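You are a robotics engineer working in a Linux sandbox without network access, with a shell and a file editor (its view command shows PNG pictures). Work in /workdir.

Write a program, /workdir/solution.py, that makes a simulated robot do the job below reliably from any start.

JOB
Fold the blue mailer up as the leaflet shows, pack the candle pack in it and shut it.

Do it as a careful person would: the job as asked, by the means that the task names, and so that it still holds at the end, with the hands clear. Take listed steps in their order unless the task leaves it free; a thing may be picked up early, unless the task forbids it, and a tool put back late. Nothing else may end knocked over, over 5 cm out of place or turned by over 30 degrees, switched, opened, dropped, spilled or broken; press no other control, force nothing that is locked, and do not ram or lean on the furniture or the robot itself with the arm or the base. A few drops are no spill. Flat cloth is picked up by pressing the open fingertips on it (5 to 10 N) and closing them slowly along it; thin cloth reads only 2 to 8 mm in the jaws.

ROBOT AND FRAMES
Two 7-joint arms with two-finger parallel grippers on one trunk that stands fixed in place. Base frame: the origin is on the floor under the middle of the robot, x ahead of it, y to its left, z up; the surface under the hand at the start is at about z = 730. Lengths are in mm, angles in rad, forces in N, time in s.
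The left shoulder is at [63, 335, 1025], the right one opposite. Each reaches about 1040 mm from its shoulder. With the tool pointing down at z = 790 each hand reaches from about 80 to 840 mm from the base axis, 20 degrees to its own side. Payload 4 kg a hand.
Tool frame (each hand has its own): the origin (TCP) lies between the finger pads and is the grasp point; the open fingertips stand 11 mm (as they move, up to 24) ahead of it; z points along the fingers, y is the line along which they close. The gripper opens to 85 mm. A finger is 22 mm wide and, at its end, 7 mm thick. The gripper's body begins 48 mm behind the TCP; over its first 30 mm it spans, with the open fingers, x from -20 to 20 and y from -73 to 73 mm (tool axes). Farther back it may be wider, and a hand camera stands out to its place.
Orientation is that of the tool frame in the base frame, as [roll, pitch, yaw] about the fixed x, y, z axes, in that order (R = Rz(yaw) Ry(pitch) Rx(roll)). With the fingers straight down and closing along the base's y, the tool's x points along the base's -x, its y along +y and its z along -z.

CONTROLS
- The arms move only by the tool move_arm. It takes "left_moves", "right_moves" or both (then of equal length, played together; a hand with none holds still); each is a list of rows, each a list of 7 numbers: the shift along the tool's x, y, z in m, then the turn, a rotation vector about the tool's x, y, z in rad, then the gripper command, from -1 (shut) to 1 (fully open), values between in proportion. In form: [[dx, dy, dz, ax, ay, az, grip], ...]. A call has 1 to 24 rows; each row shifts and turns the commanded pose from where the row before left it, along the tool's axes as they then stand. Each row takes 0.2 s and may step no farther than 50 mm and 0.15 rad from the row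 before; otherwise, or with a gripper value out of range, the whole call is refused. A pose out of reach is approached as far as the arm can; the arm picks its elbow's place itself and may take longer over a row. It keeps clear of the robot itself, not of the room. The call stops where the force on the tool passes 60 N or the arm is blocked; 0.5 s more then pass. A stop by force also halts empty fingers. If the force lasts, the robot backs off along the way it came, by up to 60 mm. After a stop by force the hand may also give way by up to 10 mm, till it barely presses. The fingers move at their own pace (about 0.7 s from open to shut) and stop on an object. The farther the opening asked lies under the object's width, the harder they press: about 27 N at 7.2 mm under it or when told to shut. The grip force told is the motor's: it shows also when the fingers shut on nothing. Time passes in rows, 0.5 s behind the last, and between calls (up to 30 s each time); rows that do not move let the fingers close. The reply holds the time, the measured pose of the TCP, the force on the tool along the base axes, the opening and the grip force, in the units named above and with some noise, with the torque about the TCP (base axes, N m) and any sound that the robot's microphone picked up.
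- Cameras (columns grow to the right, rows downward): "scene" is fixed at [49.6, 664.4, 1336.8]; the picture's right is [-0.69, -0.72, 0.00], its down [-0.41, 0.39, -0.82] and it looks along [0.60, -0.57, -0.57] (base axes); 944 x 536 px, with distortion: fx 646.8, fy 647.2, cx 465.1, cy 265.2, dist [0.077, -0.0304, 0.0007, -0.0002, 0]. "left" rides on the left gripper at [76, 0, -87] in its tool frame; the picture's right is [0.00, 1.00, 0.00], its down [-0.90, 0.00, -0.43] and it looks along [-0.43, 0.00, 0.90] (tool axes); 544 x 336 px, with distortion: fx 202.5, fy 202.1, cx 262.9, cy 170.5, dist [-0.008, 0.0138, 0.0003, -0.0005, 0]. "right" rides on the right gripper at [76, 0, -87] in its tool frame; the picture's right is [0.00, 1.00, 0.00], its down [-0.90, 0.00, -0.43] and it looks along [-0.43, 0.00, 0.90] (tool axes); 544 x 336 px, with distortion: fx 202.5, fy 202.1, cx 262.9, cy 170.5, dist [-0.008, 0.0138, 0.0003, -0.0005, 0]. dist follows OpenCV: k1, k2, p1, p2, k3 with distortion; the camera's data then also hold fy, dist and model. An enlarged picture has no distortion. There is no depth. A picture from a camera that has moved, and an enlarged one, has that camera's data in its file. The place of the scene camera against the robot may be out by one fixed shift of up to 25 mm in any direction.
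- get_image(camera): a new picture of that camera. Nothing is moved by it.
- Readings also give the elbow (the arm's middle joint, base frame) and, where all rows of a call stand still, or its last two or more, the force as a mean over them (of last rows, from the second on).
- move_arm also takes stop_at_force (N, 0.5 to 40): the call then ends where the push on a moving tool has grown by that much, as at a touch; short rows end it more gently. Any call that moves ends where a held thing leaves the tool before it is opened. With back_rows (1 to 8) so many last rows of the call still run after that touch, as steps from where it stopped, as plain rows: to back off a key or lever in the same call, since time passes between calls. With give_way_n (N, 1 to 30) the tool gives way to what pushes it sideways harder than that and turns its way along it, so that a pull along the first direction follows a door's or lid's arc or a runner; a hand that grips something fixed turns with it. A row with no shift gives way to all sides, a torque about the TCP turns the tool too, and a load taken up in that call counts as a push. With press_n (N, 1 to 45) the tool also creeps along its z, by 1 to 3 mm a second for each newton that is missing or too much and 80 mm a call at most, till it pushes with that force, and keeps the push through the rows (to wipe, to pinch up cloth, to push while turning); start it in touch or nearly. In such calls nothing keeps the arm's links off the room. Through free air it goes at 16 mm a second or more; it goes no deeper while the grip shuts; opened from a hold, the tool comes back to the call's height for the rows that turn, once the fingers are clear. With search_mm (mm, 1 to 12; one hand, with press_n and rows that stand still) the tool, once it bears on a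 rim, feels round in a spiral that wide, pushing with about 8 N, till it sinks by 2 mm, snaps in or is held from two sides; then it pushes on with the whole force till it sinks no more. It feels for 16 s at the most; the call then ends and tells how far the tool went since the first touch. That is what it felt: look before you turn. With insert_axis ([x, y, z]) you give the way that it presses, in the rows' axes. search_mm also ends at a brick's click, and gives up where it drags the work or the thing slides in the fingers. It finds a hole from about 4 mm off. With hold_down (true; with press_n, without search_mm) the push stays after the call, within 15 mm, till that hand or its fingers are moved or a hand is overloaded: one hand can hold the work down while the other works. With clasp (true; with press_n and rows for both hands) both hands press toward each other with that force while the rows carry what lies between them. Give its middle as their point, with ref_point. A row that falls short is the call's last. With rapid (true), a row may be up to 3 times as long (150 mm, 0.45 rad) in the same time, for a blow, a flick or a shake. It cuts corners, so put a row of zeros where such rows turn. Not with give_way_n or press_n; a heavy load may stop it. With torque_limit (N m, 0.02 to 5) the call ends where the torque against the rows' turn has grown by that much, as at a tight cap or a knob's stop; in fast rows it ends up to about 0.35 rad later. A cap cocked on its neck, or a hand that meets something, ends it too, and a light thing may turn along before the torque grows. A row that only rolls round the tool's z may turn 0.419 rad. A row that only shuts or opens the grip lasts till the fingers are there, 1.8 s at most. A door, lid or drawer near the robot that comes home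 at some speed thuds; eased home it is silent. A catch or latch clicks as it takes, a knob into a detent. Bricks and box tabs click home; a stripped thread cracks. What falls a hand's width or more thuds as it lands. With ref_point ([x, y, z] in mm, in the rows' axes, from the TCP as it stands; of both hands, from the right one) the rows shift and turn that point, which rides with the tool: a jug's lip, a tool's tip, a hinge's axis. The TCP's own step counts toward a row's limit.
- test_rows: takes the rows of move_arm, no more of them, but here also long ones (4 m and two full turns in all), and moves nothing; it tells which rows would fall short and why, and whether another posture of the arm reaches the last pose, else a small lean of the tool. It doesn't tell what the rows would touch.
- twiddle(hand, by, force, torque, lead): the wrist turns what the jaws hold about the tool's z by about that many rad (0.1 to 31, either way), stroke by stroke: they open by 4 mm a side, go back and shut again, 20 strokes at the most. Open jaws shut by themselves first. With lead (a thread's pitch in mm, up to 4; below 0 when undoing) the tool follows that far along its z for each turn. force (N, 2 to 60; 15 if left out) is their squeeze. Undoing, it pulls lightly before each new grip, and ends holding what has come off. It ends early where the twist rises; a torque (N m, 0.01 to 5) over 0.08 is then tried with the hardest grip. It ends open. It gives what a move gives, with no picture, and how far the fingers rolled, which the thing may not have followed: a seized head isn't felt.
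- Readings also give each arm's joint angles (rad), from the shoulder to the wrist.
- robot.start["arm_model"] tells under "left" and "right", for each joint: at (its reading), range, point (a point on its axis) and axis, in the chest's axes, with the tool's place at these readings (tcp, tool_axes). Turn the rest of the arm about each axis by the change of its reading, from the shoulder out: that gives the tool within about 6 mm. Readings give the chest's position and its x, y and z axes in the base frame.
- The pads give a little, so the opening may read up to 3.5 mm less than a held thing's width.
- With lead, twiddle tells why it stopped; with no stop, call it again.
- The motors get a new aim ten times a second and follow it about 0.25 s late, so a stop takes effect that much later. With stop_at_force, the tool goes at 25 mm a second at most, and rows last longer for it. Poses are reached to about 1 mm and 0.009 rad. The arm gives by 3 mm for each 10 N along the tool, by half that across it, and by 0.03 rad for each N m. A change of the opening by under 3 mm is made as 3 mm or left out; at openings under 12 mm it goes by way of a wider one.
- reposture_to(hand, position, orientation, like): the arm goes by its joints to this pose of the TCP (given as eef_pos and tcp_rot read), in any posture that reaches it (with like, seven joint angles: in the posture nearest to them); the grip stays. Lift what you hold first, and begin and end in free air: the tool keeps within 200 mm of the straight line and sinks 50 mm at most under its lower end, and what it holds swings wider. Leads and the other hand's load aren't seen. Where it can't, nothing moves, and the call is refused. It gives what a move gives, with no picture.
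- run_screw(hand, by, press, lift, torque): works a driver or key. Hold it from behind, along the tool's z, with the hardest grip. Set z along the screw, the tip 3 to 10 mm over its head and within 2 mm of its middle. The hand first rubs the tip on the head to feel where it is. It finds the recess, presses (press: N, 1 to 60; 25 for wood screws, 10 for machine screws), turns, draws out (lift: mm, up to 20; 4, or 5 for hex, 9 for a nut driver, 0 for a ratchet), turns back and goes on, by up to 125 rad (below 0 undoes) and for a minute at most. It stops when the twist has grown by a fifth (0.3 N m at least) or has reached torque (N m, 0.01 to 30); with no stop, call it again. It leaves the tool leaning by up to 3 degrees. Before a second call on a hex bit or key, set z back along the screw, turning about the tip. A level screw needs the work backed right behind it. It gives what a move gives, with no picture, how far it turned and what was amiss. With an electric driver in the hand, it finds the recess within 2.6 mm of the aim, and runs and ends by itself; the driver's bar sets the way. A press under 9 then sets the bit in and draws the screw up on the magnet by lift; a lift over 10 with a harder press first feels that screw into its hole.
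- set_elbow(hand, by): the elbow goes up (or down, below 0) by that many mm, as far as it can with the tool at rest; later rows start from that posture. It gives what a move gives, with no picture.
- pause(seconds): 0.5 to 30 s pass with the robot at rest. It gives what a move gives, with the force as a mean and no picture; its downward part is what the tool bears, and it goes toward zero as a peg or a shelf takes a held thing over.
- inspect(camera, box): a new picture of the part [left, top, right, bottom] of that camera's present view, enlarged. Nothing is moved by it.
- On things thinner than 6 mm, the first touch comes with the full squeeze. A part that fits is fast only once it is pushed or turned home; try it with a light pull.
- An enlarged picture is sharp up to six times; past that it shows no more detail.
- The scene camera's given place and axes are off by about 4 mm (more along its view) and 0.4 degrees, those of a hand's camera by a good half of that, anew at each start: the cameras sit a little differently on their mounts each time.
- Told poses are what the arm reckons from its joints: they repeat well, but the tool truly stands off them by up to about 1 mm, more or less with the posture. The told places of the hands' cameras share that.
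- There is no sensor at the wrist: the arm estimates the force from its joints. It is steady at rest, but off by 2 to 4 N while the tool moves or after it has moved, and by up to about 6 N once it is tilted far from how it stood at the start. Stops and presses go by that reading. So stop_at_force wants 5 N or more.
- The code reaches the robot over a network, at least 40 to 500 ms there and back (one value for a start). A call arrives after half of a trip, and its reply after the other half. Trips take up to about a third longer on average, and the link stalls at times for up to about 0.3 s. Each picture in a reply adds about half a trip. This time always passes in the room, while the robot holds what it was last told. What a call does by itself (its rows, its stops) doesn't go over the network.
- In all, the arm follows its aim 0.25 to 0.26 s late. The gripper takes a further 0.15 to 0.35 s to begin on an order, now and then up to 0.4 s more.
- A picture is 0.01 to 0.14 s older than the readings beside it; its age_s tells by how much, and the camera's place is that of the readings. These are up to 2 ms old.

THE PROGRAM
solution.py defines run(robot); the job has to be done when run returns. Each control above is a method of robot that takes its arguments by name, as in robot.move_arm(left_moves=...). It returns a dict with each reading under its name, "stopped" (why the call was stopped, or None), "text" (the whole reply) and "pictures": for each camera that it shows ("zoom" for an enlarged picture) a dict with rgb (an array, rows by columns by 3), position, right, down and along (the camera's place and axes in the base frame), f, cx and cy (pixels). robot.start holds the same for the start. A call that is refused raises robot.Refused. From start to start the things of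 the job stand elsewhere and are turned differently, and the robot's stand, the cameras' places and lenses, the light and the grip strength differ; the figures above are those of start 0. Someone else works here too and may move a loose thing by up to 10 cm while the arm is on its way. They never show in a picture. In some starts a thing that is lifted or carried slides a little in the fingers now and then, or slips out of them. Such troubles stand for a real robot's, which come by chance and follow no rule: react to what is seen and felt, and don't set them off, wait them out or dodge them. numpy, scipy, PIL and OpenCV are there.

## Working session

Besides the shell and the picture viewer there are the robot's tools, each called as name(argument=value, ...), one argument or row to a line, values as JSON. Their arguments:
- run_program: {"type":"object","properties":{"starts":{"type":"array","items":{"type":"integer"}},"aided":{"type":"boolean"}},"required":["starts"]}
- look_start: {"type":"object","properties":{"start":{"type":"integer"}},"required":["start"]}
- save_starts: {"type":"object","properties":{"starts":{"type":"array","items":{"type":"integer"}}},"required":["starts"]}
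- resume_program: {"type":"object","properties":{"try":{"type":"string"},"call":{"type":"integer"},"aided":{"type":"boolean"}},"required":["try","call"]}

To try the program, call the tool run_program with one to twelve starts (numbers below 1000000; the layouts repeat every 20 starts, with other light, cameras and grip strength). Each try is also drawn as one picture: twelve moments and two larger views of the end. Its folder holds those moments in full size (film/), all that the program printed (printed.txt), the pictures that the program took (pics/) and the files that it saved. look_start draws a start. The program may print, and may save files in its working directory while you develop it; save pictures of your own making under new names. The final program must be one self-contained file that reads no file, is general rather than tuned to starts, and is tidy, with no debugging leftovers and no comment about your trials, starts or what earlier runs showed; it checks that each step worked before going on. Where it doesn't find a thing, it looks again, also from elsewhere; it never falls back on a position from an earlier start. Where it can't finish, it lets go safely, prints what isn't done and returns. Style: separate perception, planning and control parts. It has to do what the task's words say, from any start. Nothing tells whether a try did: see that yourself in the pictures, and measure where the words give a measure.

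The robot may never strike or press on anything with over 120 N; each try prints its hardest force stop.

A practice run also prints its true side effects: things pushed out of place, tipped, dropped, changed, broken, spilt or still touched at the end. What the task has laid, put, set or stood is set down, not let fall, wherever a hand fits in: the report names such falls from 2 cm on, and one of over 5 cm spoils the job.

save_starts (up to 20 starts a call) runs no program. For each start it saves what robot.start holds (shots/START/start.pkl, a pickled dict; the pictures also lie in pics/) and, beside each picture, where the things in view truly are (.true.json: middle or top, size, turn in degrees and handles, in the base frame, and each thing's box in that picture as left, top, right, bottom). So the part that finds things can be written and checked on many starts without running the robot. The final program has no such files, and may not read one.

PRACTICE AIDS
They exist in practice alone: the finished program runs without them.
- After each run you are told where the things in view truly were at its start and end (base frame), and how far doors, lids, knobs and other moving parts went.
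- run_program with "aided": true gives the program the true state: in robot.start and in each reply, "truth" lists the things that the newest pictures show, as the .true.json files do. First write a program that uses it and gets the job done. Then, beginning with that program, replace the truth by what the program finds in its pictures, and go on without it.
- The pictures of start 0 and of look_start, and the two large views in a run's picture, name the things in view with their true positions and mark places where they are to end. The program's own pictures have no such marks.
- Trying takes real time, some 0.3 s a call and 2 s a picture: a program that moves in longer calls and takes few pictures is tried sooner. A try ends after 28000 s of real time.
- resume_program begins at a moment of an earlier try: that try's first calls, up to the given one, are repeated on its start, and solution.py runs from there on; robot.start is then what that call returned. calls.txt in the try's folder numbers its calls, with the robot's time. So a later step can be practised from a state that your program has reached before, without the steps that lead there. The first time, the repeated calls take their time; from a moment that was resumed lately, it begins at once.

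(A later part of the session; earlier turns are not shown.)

```bash
cd /workdir && wc -l src/*.py dev/*.py
```

```text
   149 src/1_geometry.py
   314 src/2_perception.py
   260 src/3_planning.py
   116 src/4_control.py
   490 src/5_job.py
    34 dev/ctl.py
    73 dev/dbg.py
    20 dev/e1.py
    14 dev/e2.py
    65 dev/e3.py
    87 dev/e4.py
    53 dev/e5.py
    25 dev/e6.py
    30 dev/e7.py
    56 dev/fake.py
    17 dev/kin.py
    51 dev/kinrun.py
   114 dev/lib.py
    20 dev/looks.py
    52 dev/m1.py
    68 dev/m2.py
   248 dev/m3.py
   248 dev/m3_ok.py
    74 dev/model.py
    11 dev/moves.py
     8 dev/off.py
    24 dev/ov.py
    18 dev/p1.py
    18 dev/p2.py
    22 dev/p3.py
     7 dev/p4.py
    10 dev/p5.py
    47 dev/p6.py
     8 dev/p7.py
    17 dev/pe.py
    27 dev/place.py
    15 dev/reach.py
    16 dev/scan.py
     8 dev/sheet.py
    11 dev/smoke.py
    21 dev/true_eyes.py
  2966 total
```

```bash
cd /workdir && cat src/1_geometry.py src/2_perception.py
```

```text
"""Folds the blue mailer, packs the candle pack in it and shuts the lid.

Mailer frame: origin under the middle of the base, X to the right, Y toward the lid, Z up; mm and degrees.
A hand's waypoints use u, the distance along X toward that hand's own side, so one path serves both hands.
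"""
import re
from collections import namedtuple
from contextlib import suppress
from functools import partial

import cv2
import numpy as np
from scipy.spatial.transform import Rotation

# ================================================================ geometry

TABLE = 730.0
X, Y, Z = np.eye(3)
HANDS = ('left', 'right')
SIGN = {'left': -1, 'right': 1}
OTHER = {'left': 'right', 'right': 'left'}
OPEN = 85.0
CARD = 3.0
PACK = np.array([150.0, 55.0, 36.0])


def vec(*values):
    return np.array(values, float)


def cos_sin(deg):
    return np.cos(np.radians(deg)), np.sin(np.radians(deg))


def ray(deg):
    return vec(*cos_sin(deg))


def rot(axis, deg):
    return Rotation.from_rotvec(np.radians(deg) * np.asarray(axis, float)).as_matrix()


def wrap(deg):
    return (deg + 180) % 360 - 180


def grid(*axes):
    return np.stack(np.meshgrid(*axes), -1).reshape(-1, len(axes)).astype(float)


def tool_axes(turn):
    """Axes of a tool given as (azimuth of its camera side, lean of its wrist along x, along y)."""
    lean = Rotation.from_rotvec(np.radians([-turn[2], turn[1], 0])).as_matrix()
    return lean @ rot(Z, turn[0] - 180) @ np.diag([-1.0, 1, -1])


def tool_turn(axes, near):
    """Inverse of tool_axes, with the azimuth closest to near."""
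    normal = np.cross(-Z, axes[:, 2])
    size = np.linalg.norm(normal)
    lean = normal / max(size, 1e-9) * np.arctan2(size, -axes[2, 2])
    x = Rotation.from_rotvec(-lean).apply(axes[:, 0])
    azimuth = np.degrees(np.arctan2(x[1], x[0]))
    return vec(near + wrap(azimuth - near), np.degrees(lean[1]), -np.degrees(lean[0]))


def tip_ahead(opening):
    """How far the fingertips stand ahead of the TCP."""
    return np.sqrt(57.5 ** 2 - (opening / 2 - 5.7) ** 2) - 33


# A hand in the base frame: the point between its fingertips, its turn (see tool_axes) and its opening.
Pose = namedtuple('Pose', 'tip turn opening')
# A hand in a thing's frame: its camera faces `azimuth` and its wrist leans by `lean` toward `toward`
# (0 outward, 90 along Y, 180 inward, 270 against Y).
Way = namedtuple('Way', 'u y z azimuth lean toward opening', defaults=(0, 0, 0))


class Frame(namedtuple('Frame', 'x y yaw')):
    """A place on the table."""

    def world(self, points):
        return np.asarray(points, float) @ rot(Z, self.yaw).T + vec(self.x, self.y, TABLE)

    def local(self, points):
        return (np.asarray(points, float) - vec(self.x, self.y, TABLE)) @ rot(Z, self.yaw)

    def pose(self, hand, way):
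        azimuth, toward = way.azimuth, way.toward
        if hand == 'left':
            azimuth, toward = 180 - azimuth, 180 - toward
        return Pose(self.world((SIGN[hand] * way.u, way.y, way.z)),
                    vec(azimuth + self.yaw, *(way.lean * ray(toward + self.yaw))), way.opening)

    def gap(self, other):
        """How far a point 100 mm from the origin moves at most between the two places."""
        return np.hypot(self.x - other.x, self.y - other.y) + 100 * np.radians(abs(wrap(self.yaw - other.yaw)))


# A part of the blank: the part it hangs on, a point of its hinge, the way it reaches from there, its flat outline.
Panel = namedtuple('Panel', 'parent hinge outward outline')


def blank_panels():
    def across(half):
        return np.array(half + [(-x, y) for x, y in half[::-1]], float)

    def along(half):
        return half + [(x, -y) for x, y in half[::-1]]

    panels = {
        'base': Panel(None, vec(0, 0, 0), Y, across([(95.6, -56.5), (95.6, 56.5)])),
        'front': Panel('base', vec(0, -56.5, 0), -Y, across([(4, -101.5), (11, -111.3), (92.4, -111.3), (92.4, -56.5)])),
        'back': Panel('base', vec(0, 56.5, 0), Y, across([(92.4, 56.5), (92.4, 111.6)])),
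        'lid': Panel('back', vec(0, 111.6, 0), Y, across([(84.6, 111.6), (84.6, 221.2)])),
        'flap': Panel('lid', vec(0, 221.2, 0), Y, across([(80.3, 221.2), (80.3, 253), (74, 264), (63, 271)]))}
    ear = [(92.4, 59.5), (145.2, 59.5), (145.2, 93.8), (121, 107.5), (92.4, 109.8)]
    wing = [(84.6, 114), (99, 120), (112, 130), (122, 144), (130.9, 163), (130.9, 199), (84.6, 215.6)]
    inner = [(157.6, 53.6), (211.2, 51), (211.2, 38), (212.7, 38), (212.7, 21), (211.2, 21)]
    for side, sign in SIGN.items():
        for name, parent, outline in (
                ('front ear', 'front', [(x, -y) for x, y in ear]), ('back ear', 'back', ear), ('wing', 'lid', wing),
                ('outer', 'base', along([(95.6, 57.3), (151, 57.3)])),
                ('top', f'{side} outer', along([(151, 54.2), (157.6, 54.2)])),
                ('inner', f'{side} top', along(inner))):
            outline = np.array(outline) * (sign, 1)
            panels[f'{side} {name}'] = Panel(parent, vec(outline[0, 0], 0, 0), sign * X, outline)
    return panels


def pack_panels():
    x, y, z = PACK / (2, 2, 1)
    panels = {'base': Panel(None, vec(0, 0, 0), Y, np.array([(x, -y), (x, y), (-x, y), (-x, -y)]))}
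    for sign in (-1, 1):
        for name, outward, outline in (('end', X, [(x, -y), (x + z, -y), (x + z, y), (x, y)]),
                                       ('side', Y, [(x, y), (x, y + z), (-x, y + z), (-x, y)])):
            outline = sign * np.array(outline)
            panels[f'{name} {sign}'] = Panel('base', vec(*outline[0], 0), sign * outward, outline)
    return panels


PANELS = blank_panels()
FLAT = dict.fromkeys(PANELS, 0.0)


class Failed(Exception):
    """A step could not be brought to its end."""


# ================================================================ perception: a model of panels fitted to pictures

# A state holds x, y, yaw and height of a thing, its folds, and the errors of the two cameras' mounts.
PLACE, HEIGHT, FOLDS = slice(0, 3), 3, slice(4, -12)
MOUNT = {'left': slice(-12, -6), 'right': slice(-6, None)}
Edges = namedtuple('Edges', 'index pixel normal shift line')


def unit(vectors):
    return vectors / np.maximum(np.linalg.norm(vectors, axis=-1, keepdims=True), 1e-9)


def dot(a, b):
    return (a * b).sum(-1)


def sample(image, pixels):
    return cv2.remap(image, pixels.astype(np.float32), None, cv2.INTER_LINEAR)


class View:
    """A hand camera's picture without distortion. For each colour it has an image of its strength and one that
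    holds 1 on that colour, -1 on what may lie behind it and 0 on what may hide it."""

    def __init__(self, hand, picture):
        self.hand, self.eye = hand, np.array(picture['position'], float)
        self.axes = np.array([picture[axis] for axis in ('right', 'down', 'along')], float)
        self.focus, self.centre = vec(picture['f'], picture['fy']), vec(picture['cx'], picture['cy'])
        lens = np.vstack([np.column_stack([np.diag(self.focus), self.centre]), Z])
        rgb = cv2.undistort(picture['rgb'], lens, np.array(picture['dist'], float))
        self.rgb = cv2.GaussianBlur(rgb.astype(np.float32), (0, 0), 0.7)
        red, green, blue = np.moveaxis(self.rgb, 2, 0)
        yellow = green - blue - 1.3 * (red - green)
        is_blue, lit = blue - red > 0.2 * (blue + red + 20), red > 55
        is_yellow = lit & (red > green) & ((yellow > 0.16 * red) | (yellow < -0.3 * red))
        is_yellow = cv2.morphologyEx(np.uint8(is_yellow), cv2.MORPH_CLOSE, np.ones((5, 5))) > 0
        self.strength = {'blue': blue - red, 'yellow': yellow}
        self.kind = {'blue': np.where(is_blue, 1, -1.0 * (lit & ~is_yellow)).astype(np.float32),
                     'yellow': np.where(is_yellow, 1, -1.0 * (lit | is_blue)).astype(np.float32)}

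    def project(self, points, states):
        mount = states[..., None, MOUNT[self.hand]]
        local = (points - self.eye) @ self.axes.T
        local = local - mount[..., :3] - np.cross(np.radians(mount[..., 3:]), local)
        return self.focus * local[..., :2] / np.maximum(local[..., 2:], 5) + self.centre


class Model:
    """A thing of hinged flat panels with one colour. Its cut edges have another."""

    def __init__(self, panels, thickness, colour):
        self.panels, self.thickness, self.colour = panels, thickness, colour
        children = np.array([[panel.parent == name for name in panels] for panel in panels.values()])
        hangs_on = np.linalg.inv(np.eye(len(panels)) - children) > 0.5
        self.axes = np.array([np.cross(panel.outward, Z) for panel in panels.values()])
        self.bounds = np.array([[[*end(panel.outline, 0), side * thickness / 2] for panel in panels.values()]
                                for end, side in ((np.min, -1), (np.max, 1))])
        self.map = np.full((600, 600), -1, np.int32)
        points, outward, owner = [], [], []
        for index, panel in enumerate(panels.values()):
            cv2.fillPoly(self.map, [np.int32((panel.outline + 300) * 16)], index, shift=4)
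            corners = np.pad(panel.outline, ((0, 0), (0, 1)))
            sense = np.sign(cv2.contourArea(np.float32(panel.outline), oriented=True))
            for a, b in zip(corners, np.roll(corners, -1, 0)):
                count = int(np.linalg.norm(b - a) // 6 + 1)
                points += [a + (b - a) * (k + 0.5) / count for k in range(count)]
                outward += [sense * unit(np.cross(b - a, Z))] * count
                owner += [index] * count
        self.points, self.outward, self.owner = np.array(points), np.array(outward), np.array(owner)
        self.limb = dict(zip(panels, hangs_on[self.owner].T))
        self.cut = self.panel_at(self.points + 1.5 * self.outward) < 0

    def state(self, place, height, folds, mounts):
        return np.r_[place, height, [folds[name] for name in self.panels], mounts].astype(float)

    def panel_at(self, points):
        column, row = np.moveaxis(np.clip(np.rint(points[..., :2]) + 300, 0, 599).astype(int), -1, 0)
        return self.map[row, column]

    def poses(self, states):
        """For each state and panel, the rotation and the shift that take it from the flat blank to the room."""
        folds = Rotation.from_rotvec((np.radians(states[:, FOLDS, None]) * self.axes).reshape(-1, 3))
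        folds = folds.as_matrix().reshape(len(states), -1, 3, 3)
        poses = {None: (Rotation.from_rotvec(np.radians(states[:, 2:3]) * Z).as_matrix(),
                        states[:, [0, 1, HEIGHT]] + TABLE * Z)}
        for index, (name, panel) in enumerate(self.panels.items()):
            turn, shift = poses[panel.parent]
            folded = turn @ folds[:, index]
            poses[name] = folded, shift + (turn - folded) @ panel.hinge
        return [np.stack(part, 1) for part in zip(*(poses[name] for name in self.panels))]

    def outlines(self, states, index=slice(None)):
        turns, shifts = self.poses(states)
        owner = self.owner[index]
        return np.einsum('snij,nj->sni', turns[:, owner], self.points[index]) + shifts[:, owner]

    def overlap(self, views, states):
        """For each state, how many pixels of the thing's colour its silhouette covers, less those of the background."""
        scores = np.zeros(len(states))
        starts = np.flatnonzero(np.diff(self.owner[::2])) + 1
        for view in views:
            kind = cv2.resize(view.kind[self.colour], None, fx=0.25, fy=0.25, interpolation=cv2.INTER_AREA)
            for first in range(0, len(states), 200):
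                batch = states[first:first + 200]
                pixels = view.project(self.outlines(batch, slice(None, None, 2)), batch)
                for k, outline in enumerate(np.int32(np.clip(4 * (pixels - 1.5), -2e4, 2e4))):
                    mask = np.zeros(kind.shape, np.uint8)
                    for polygon in np.split(outline, starts):
                        cv2.fillPoly(mask, [polygon], 1, shift=4)
                    scores[first + k] += 16 * kind[mask > 0].sum()
        return scores

    def cast(self, eye, points, turns, shifts):
        """How far the ray from the eye toward each point runs before it meets a panel, and whether it meets a face."""
        eyes = np.einsum('pij,pi->pj', turns, eye - shifts)[:, None]
        rays = unit(points - eye) @ turns + 1e-12
        reaches = (self.bounds[:, :, None] - eyes) / rays
        enter, leave = reaches.min(0), reaches.max(0).min(-1)
        reach = enter.max(-1)
        hit = self.panel_at(eyes + (reach + leave)[..., None] / 2 * rays) == np.arange(len(turns))[:, None]
        reach = np.where(hit & (reach > 0) & (reach <= leave), reach, np.inf)
        return reach.min(0), (enter[..., 2] == reach.min(0)).any(0)

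    def edges(self, view, state, limb='base'):
        """The outline points that should show as a step from the thing's colour to the background along the normal,
        or as the thin line of a cut edge before other panels; `shift` is where on the normal."""
        (turns,), (shifts,) = self.poses(state[None])
        turn = turns[self.owner]
        points = np.einsum('nij,nj->ni', turn, self.points) + shifts[self.owner]
        outward, face = np.einsum('nij,nj->ni', turn, self.outward), turn[..., 2]
        sight, tangent = points - view.eye, np.cross(outward, face)
        across = unit(np.cross(sight, tangent))
        pixel = view.project(points, state)
        along = view.project(points + tangent, state) - pixel
        aside = view.project(points + across, state) - pixel
        normal = unit(aside - unit(along) * dot(aside, unit(along))[:, None])
        scale = np.maximum(dot(aside, normal), 1e-3)
        half = self.thickness / 2 * np.where(self.cut, np.abs(dot(face, across)), 1)
        strip = self.cut & (dot(outward, sight) < 0)
        in_view = (pixel > 5).all(1) & (pixel < vec(*view.rgb.shape[1::-1]) - 6).all(1) & (sight @ view.axes[2] > 30)
        index = np.flatnonzero(self.limb[limb] & in_view & (np.linalg.norm(along, axis=1) > 0.35 * scale))
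        points, across, pixel, normal, scale, half, strip = (
            values[index] for values in (points, across, pixel, normal, scale, half, strip))

        def probe(offset):
            reach, on_face = self.cast(view.eye, points + across * offset[:, None], turns, shifts)
            return reach - np.linalg.norm(points - view.eye, axis=1), on_face

        (before, face_before), (behind, face_behind) = (probe(side * (half + 2.5 / scale)) for side in (-1, 1))
        step = face_before & np.isinf(behind) | face_behind & np.isinf(before)
        line = strip & face_before & face_behind & (np.maximum(before, behind) > 8) & (half * scale > 0.5)
        side = np.where(face_before, 1, -1)
        hidden = probe(np.where(strip, 0, side * (half + 0.3)))[0] < -5
        hidden |= ~strip & ~probe(side * (half - 2 / scale))[1]
        shown = (step | line) & ~hidden
        shift = np.where(line, 0, np.where(strip, -1, 1) * half * scale)
        return Edges(*(values[shown] for values in (index, pixel, normal * side[:, None], shift, line)))

    def measure(self, view, edges, reach):
        """Looks for each edge within `reach` pixels along its normal. Gives how far out it lies (nan if it isn't
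        there) and whether it could have been seen."""
        offsets = np.arange(-reach - 4, reach + 5)
        pixels = edges.pixel[:, None] + edges.normal[:, None] * (offsets + edges.shift[:, None])[..., None]
        strength, kind = (sample(images[self.colour], pixels) for images in (view.strength, view.kind))

        def at(values, by):
            return values[:, 4 + by:len(offsets) - 4 + by]

        def response(by):
            step = at(strength, by - 1) - at(strength, by + 1)
            line = np.minimum(at(strength, by - 3), at(strength, by + 3)) - at(strength, by)
            return np.where(edges.line[:, None], line, step)

        low, mid, high = response(-1), response(0), response(1)
        beyond = np.where(edges.line[:, None], at(kind, 4), -np.minimum(at(kind, 3), at(kind, 4)))
        peak = (mid >= low) & (mid > high) & (mid > 10) & (at(kind, -3) > 0.5) & (beyond > 0.5)
        where = offsets[4:-4] + np.clip((high - low) / np.maximum(4 * mid - 2 * low - 2 * high, 1e-3), -0.5, 0.5)
        best = np.argmax(peak * mid / (1 + (2 * where / reach) ** 2), axis=1)
        rows = np.arange(len(best))
        clear = (np.abs(kind[:, [reach, reach + 8]]) > 0.5).all(1)
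        return np.where(peak[rows, best], where[rows, best], np.nan), clear

    def fit(self, views, state, spread, reaches=(10, 6, 4, 3, 2, 2)):
        """Moves a state, whose parts are known to within `spread`, until its edges lie on those in the pictures."""
        prior = state
        for reach in reaches:
            varied = state + 0.1 * np.eye(len(state) + 1, len(state), -1)
            slopes, misses = [np.zeros((0, len(state)))], [np.zeros(0)]
            for view in views:
                edges = self.edges(view, state)
                if len(edges.index):
                    miss = self.measure(view, edges, reach)[0]
                    found = np.isfinite(miss)
                    pixels = view.project(self.outlines(varied, edges.index[found]), varied)
                    slopes.append(dot(pixels[1:] - pixels[0], edges.normal[found]).T / 0.1)
                    misses.append(miss[found])
            slopes, misses, step = np.vstack(slopes), np.concatenate(misses), np.zeros(len(state))
            for tolerance in np.geomspace(reach, 0.3 + reach / 6, 5):
                weighted = slopes.T / (1 + ((misses - slopes @ step) / tolerance) ** 2) ** 2 / 3
                step = np.linalg.solve(weighted @ slopes + np.diag(spread ** -2.0),
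                                       weighted @ misses + (prior - state) / spread ** 2)
            state = state + step
        return state

    def search(self, views, state, places):
        """The state moved to where its silhouette fits best, beginning from the best of the given places."""
        for size in (16, 16, 8, 8, 4, 0):
            states = np.tile(state, (len(places), 1))
            states[:, PLACE] = places
            state = states[np.argmax(self.overlap(views, states))]
            places = state[PLACE] + grid(*np.outer((1, 1, 0.4), (-size, 0, size)))
        return state

    def support(self, views, state, limb='base'):
        """How many edge points of a panel and of those that hang on it are found, missing and hidden."""
        counts = np.zeros(3)
        for view in views:
            edges = self.edges(view, state, limb)
            if len(edges.index):
                miss, clear = self.measure(view, edges, 2)
                counts += np.bincount(np.where(np.abs(miss) < 1.6, 0, np.where(clear, 1, 2)), minlength=3)
        return counts

    def agreement(self, views, state):
        found, missing, _ = self.support(views, state)
        return found / (found + missing + 10)

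    def refold(self, views, state, name):
        """The state with one fold at another angle, if the pictures bear that out clearly better."""
        angles = np.arange(-30 if 'ear' in name else -3, 112, 3)
        states = np.tile(state, (1 + len(angles), 1))
        states[1:, FOLDS][:, list(self.panels).index(name)] = angles
        scores = np.array([self.support(views, state, name) for state in states]) @ (1, -0.5, 0)
        scores[0] += 5
        return states[np.argmax(scores)]


class Eyes:
    """Finds the mailer, the pack and the free part of the table with the two hand cameras."""

    MOUNT_ERROR = np.tile(np.repeat((2.0, 0.25), 3), 2)
    POSE_ERROR = MOUNT_ERROR / 5

    def __init__(self, robot):
        self.robot, self.mounts = robot, np.zeros(12)
        self.card, self.candles = Model(PANELS, CARD, 'blue'), Model(pack_panels(), 0.1, 'yellow')

    def views(self, hands=HANDS):
        return [View(hand, self.robot.get_image(camera=hand)['pictures'][hand]) for hand in hands]

    def mailer(self, views, box, folds, doubtful=()):
        """The mailer's place and folds, given what they should be; doubtful folds are tried at every angle.
        It is searched for if it isn't there, and all over the table if no place is given."""
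        def fit(state):
            loose = np.where(np.abs(state[FOLDS]) < 2, 1, 5)
            return self.card.fit(views, state, np.r_[5, 5, 3, 0.3, 0.3, loose[1:], self.POSE_ERROR])

        def settle(state):
            state = fit(state)
            for name in doubtful:
                state = self.card.refold(views, state, name)
            return fit(state) if doubtful else state

        if box:
            places = np.array(box) + grid(*[np.arange(-120, 121, 24)] * 2, np.arange(-45, 46, 15))
        else:
            places = grid(np.arange(280, 641, 30), np.arange(-240, 361, 30), np.arange(-180, 180, 20))
        agreement = partial(self.card.agreement, views)
        expected = self.card.state(box or places[0], CARD / 2, folds, self.mounts)
        state = settle(expected)
        if agreement(state) < 0.7:
            state = max(state, settle(self.card.search(views, expected, places)), key=agreement)
        if agreement(state) < 0.55:
            raise Failed('the mailer is not in sight')
        return Frame(*state[:2], wrap(state[2])), dict(zip(PANELS, state[FOLDS] * (np.abs(state[FOLDS]) > 2)))

    def calibrate(self, views, blank):
        """Measures how the cameras sit on their mounts from views of the flat blank from several sides."""
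        spread = np.r_[5, 5, 3, 0.01, [0.01] * len(PANELS), self.MOUNT_ERROR]
        state = self.card.fit(views, self.card.state(blank, CARD / 2, FLAT, np.zeros(12)), spread)
        if min(self.card.agreement([view], state) for view in views) < 0.6:
            raise Failed('the views of the blank disagree')
        self.mounts = state[-12:]

    def table_span(self, views, box):
        """The x of the table's front edge and of the leaflet's foot: where the wood ends before and behind the blank."""
        xs, ys = box.x + np.arange(-260, 421, 4), box.y + np.arange(-300, 301, 10)
        points = np.stack(np.broadcast_arrays(xs, ys[:, None], TABLE), -1)
        red, _, blue = np.moveaxis([sample(view.rgb, view.project(points, self.mounts)) for view in views], -1, 0)
        tint = (blue - red) / (blue + red + 20)
        seen = (red > 55) & (tint < 0.2)
        wood = seen & (tint < 0.55 * np.percentile(tint[seen], 40))
        other = (seen & ~wood).sum((0, 1)) / (seen.sum((0, 1)) + 1) > 0.35
        before, behind = xs[other & (xs < box.x - 60)], xs[other & (xs > box.x + 120)]
        return before.max(initial=xs[0]), behind.min(initial=xs[-1])

    def pack(self, view, bottom=0):
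        """The best place for the pack with its underside about that high (None if nothing has its colours), and
        whether enough of its outline shows there."""
        top = bottom + PACK[2]
        points = np.stack(np.meshgrid(np.arange(240, 800, 10), np.arange(-600, 500, 10), TABLE + top), -1)[:, :, 0]
        yellow = cv2.blur(sample(view.kind['yellow'], view.project(points, self.mounts)).clip(0), (5, 5))
        if yellow.max() < 0.3:
            return None, False
        spots = points.reshape(-1, 3)[np.argsort(-yellow.ravel())[:120:2], :2]
        places = np.array([(*spot, yaw) for spot in spots for yaw in range(0, 180, 20)])
        folds = {**dict.fromkeys(self.candles.panels, -90), 'base': 0}
        state = self.candles.search([view], self.candles.state(places[0], top, folds, self.mounts), places)
        held = 5 if bottom > CARD else 0.3
        state = self.candles.fit([view], state, np.r_[8, 8, 8, held, held, [0.01] * 4, self.POSE_ERROR])
        found, *others = self.candles.support([view], state)
        return Frame(*state[PLACE]), found > max(sum(others), 25)
```

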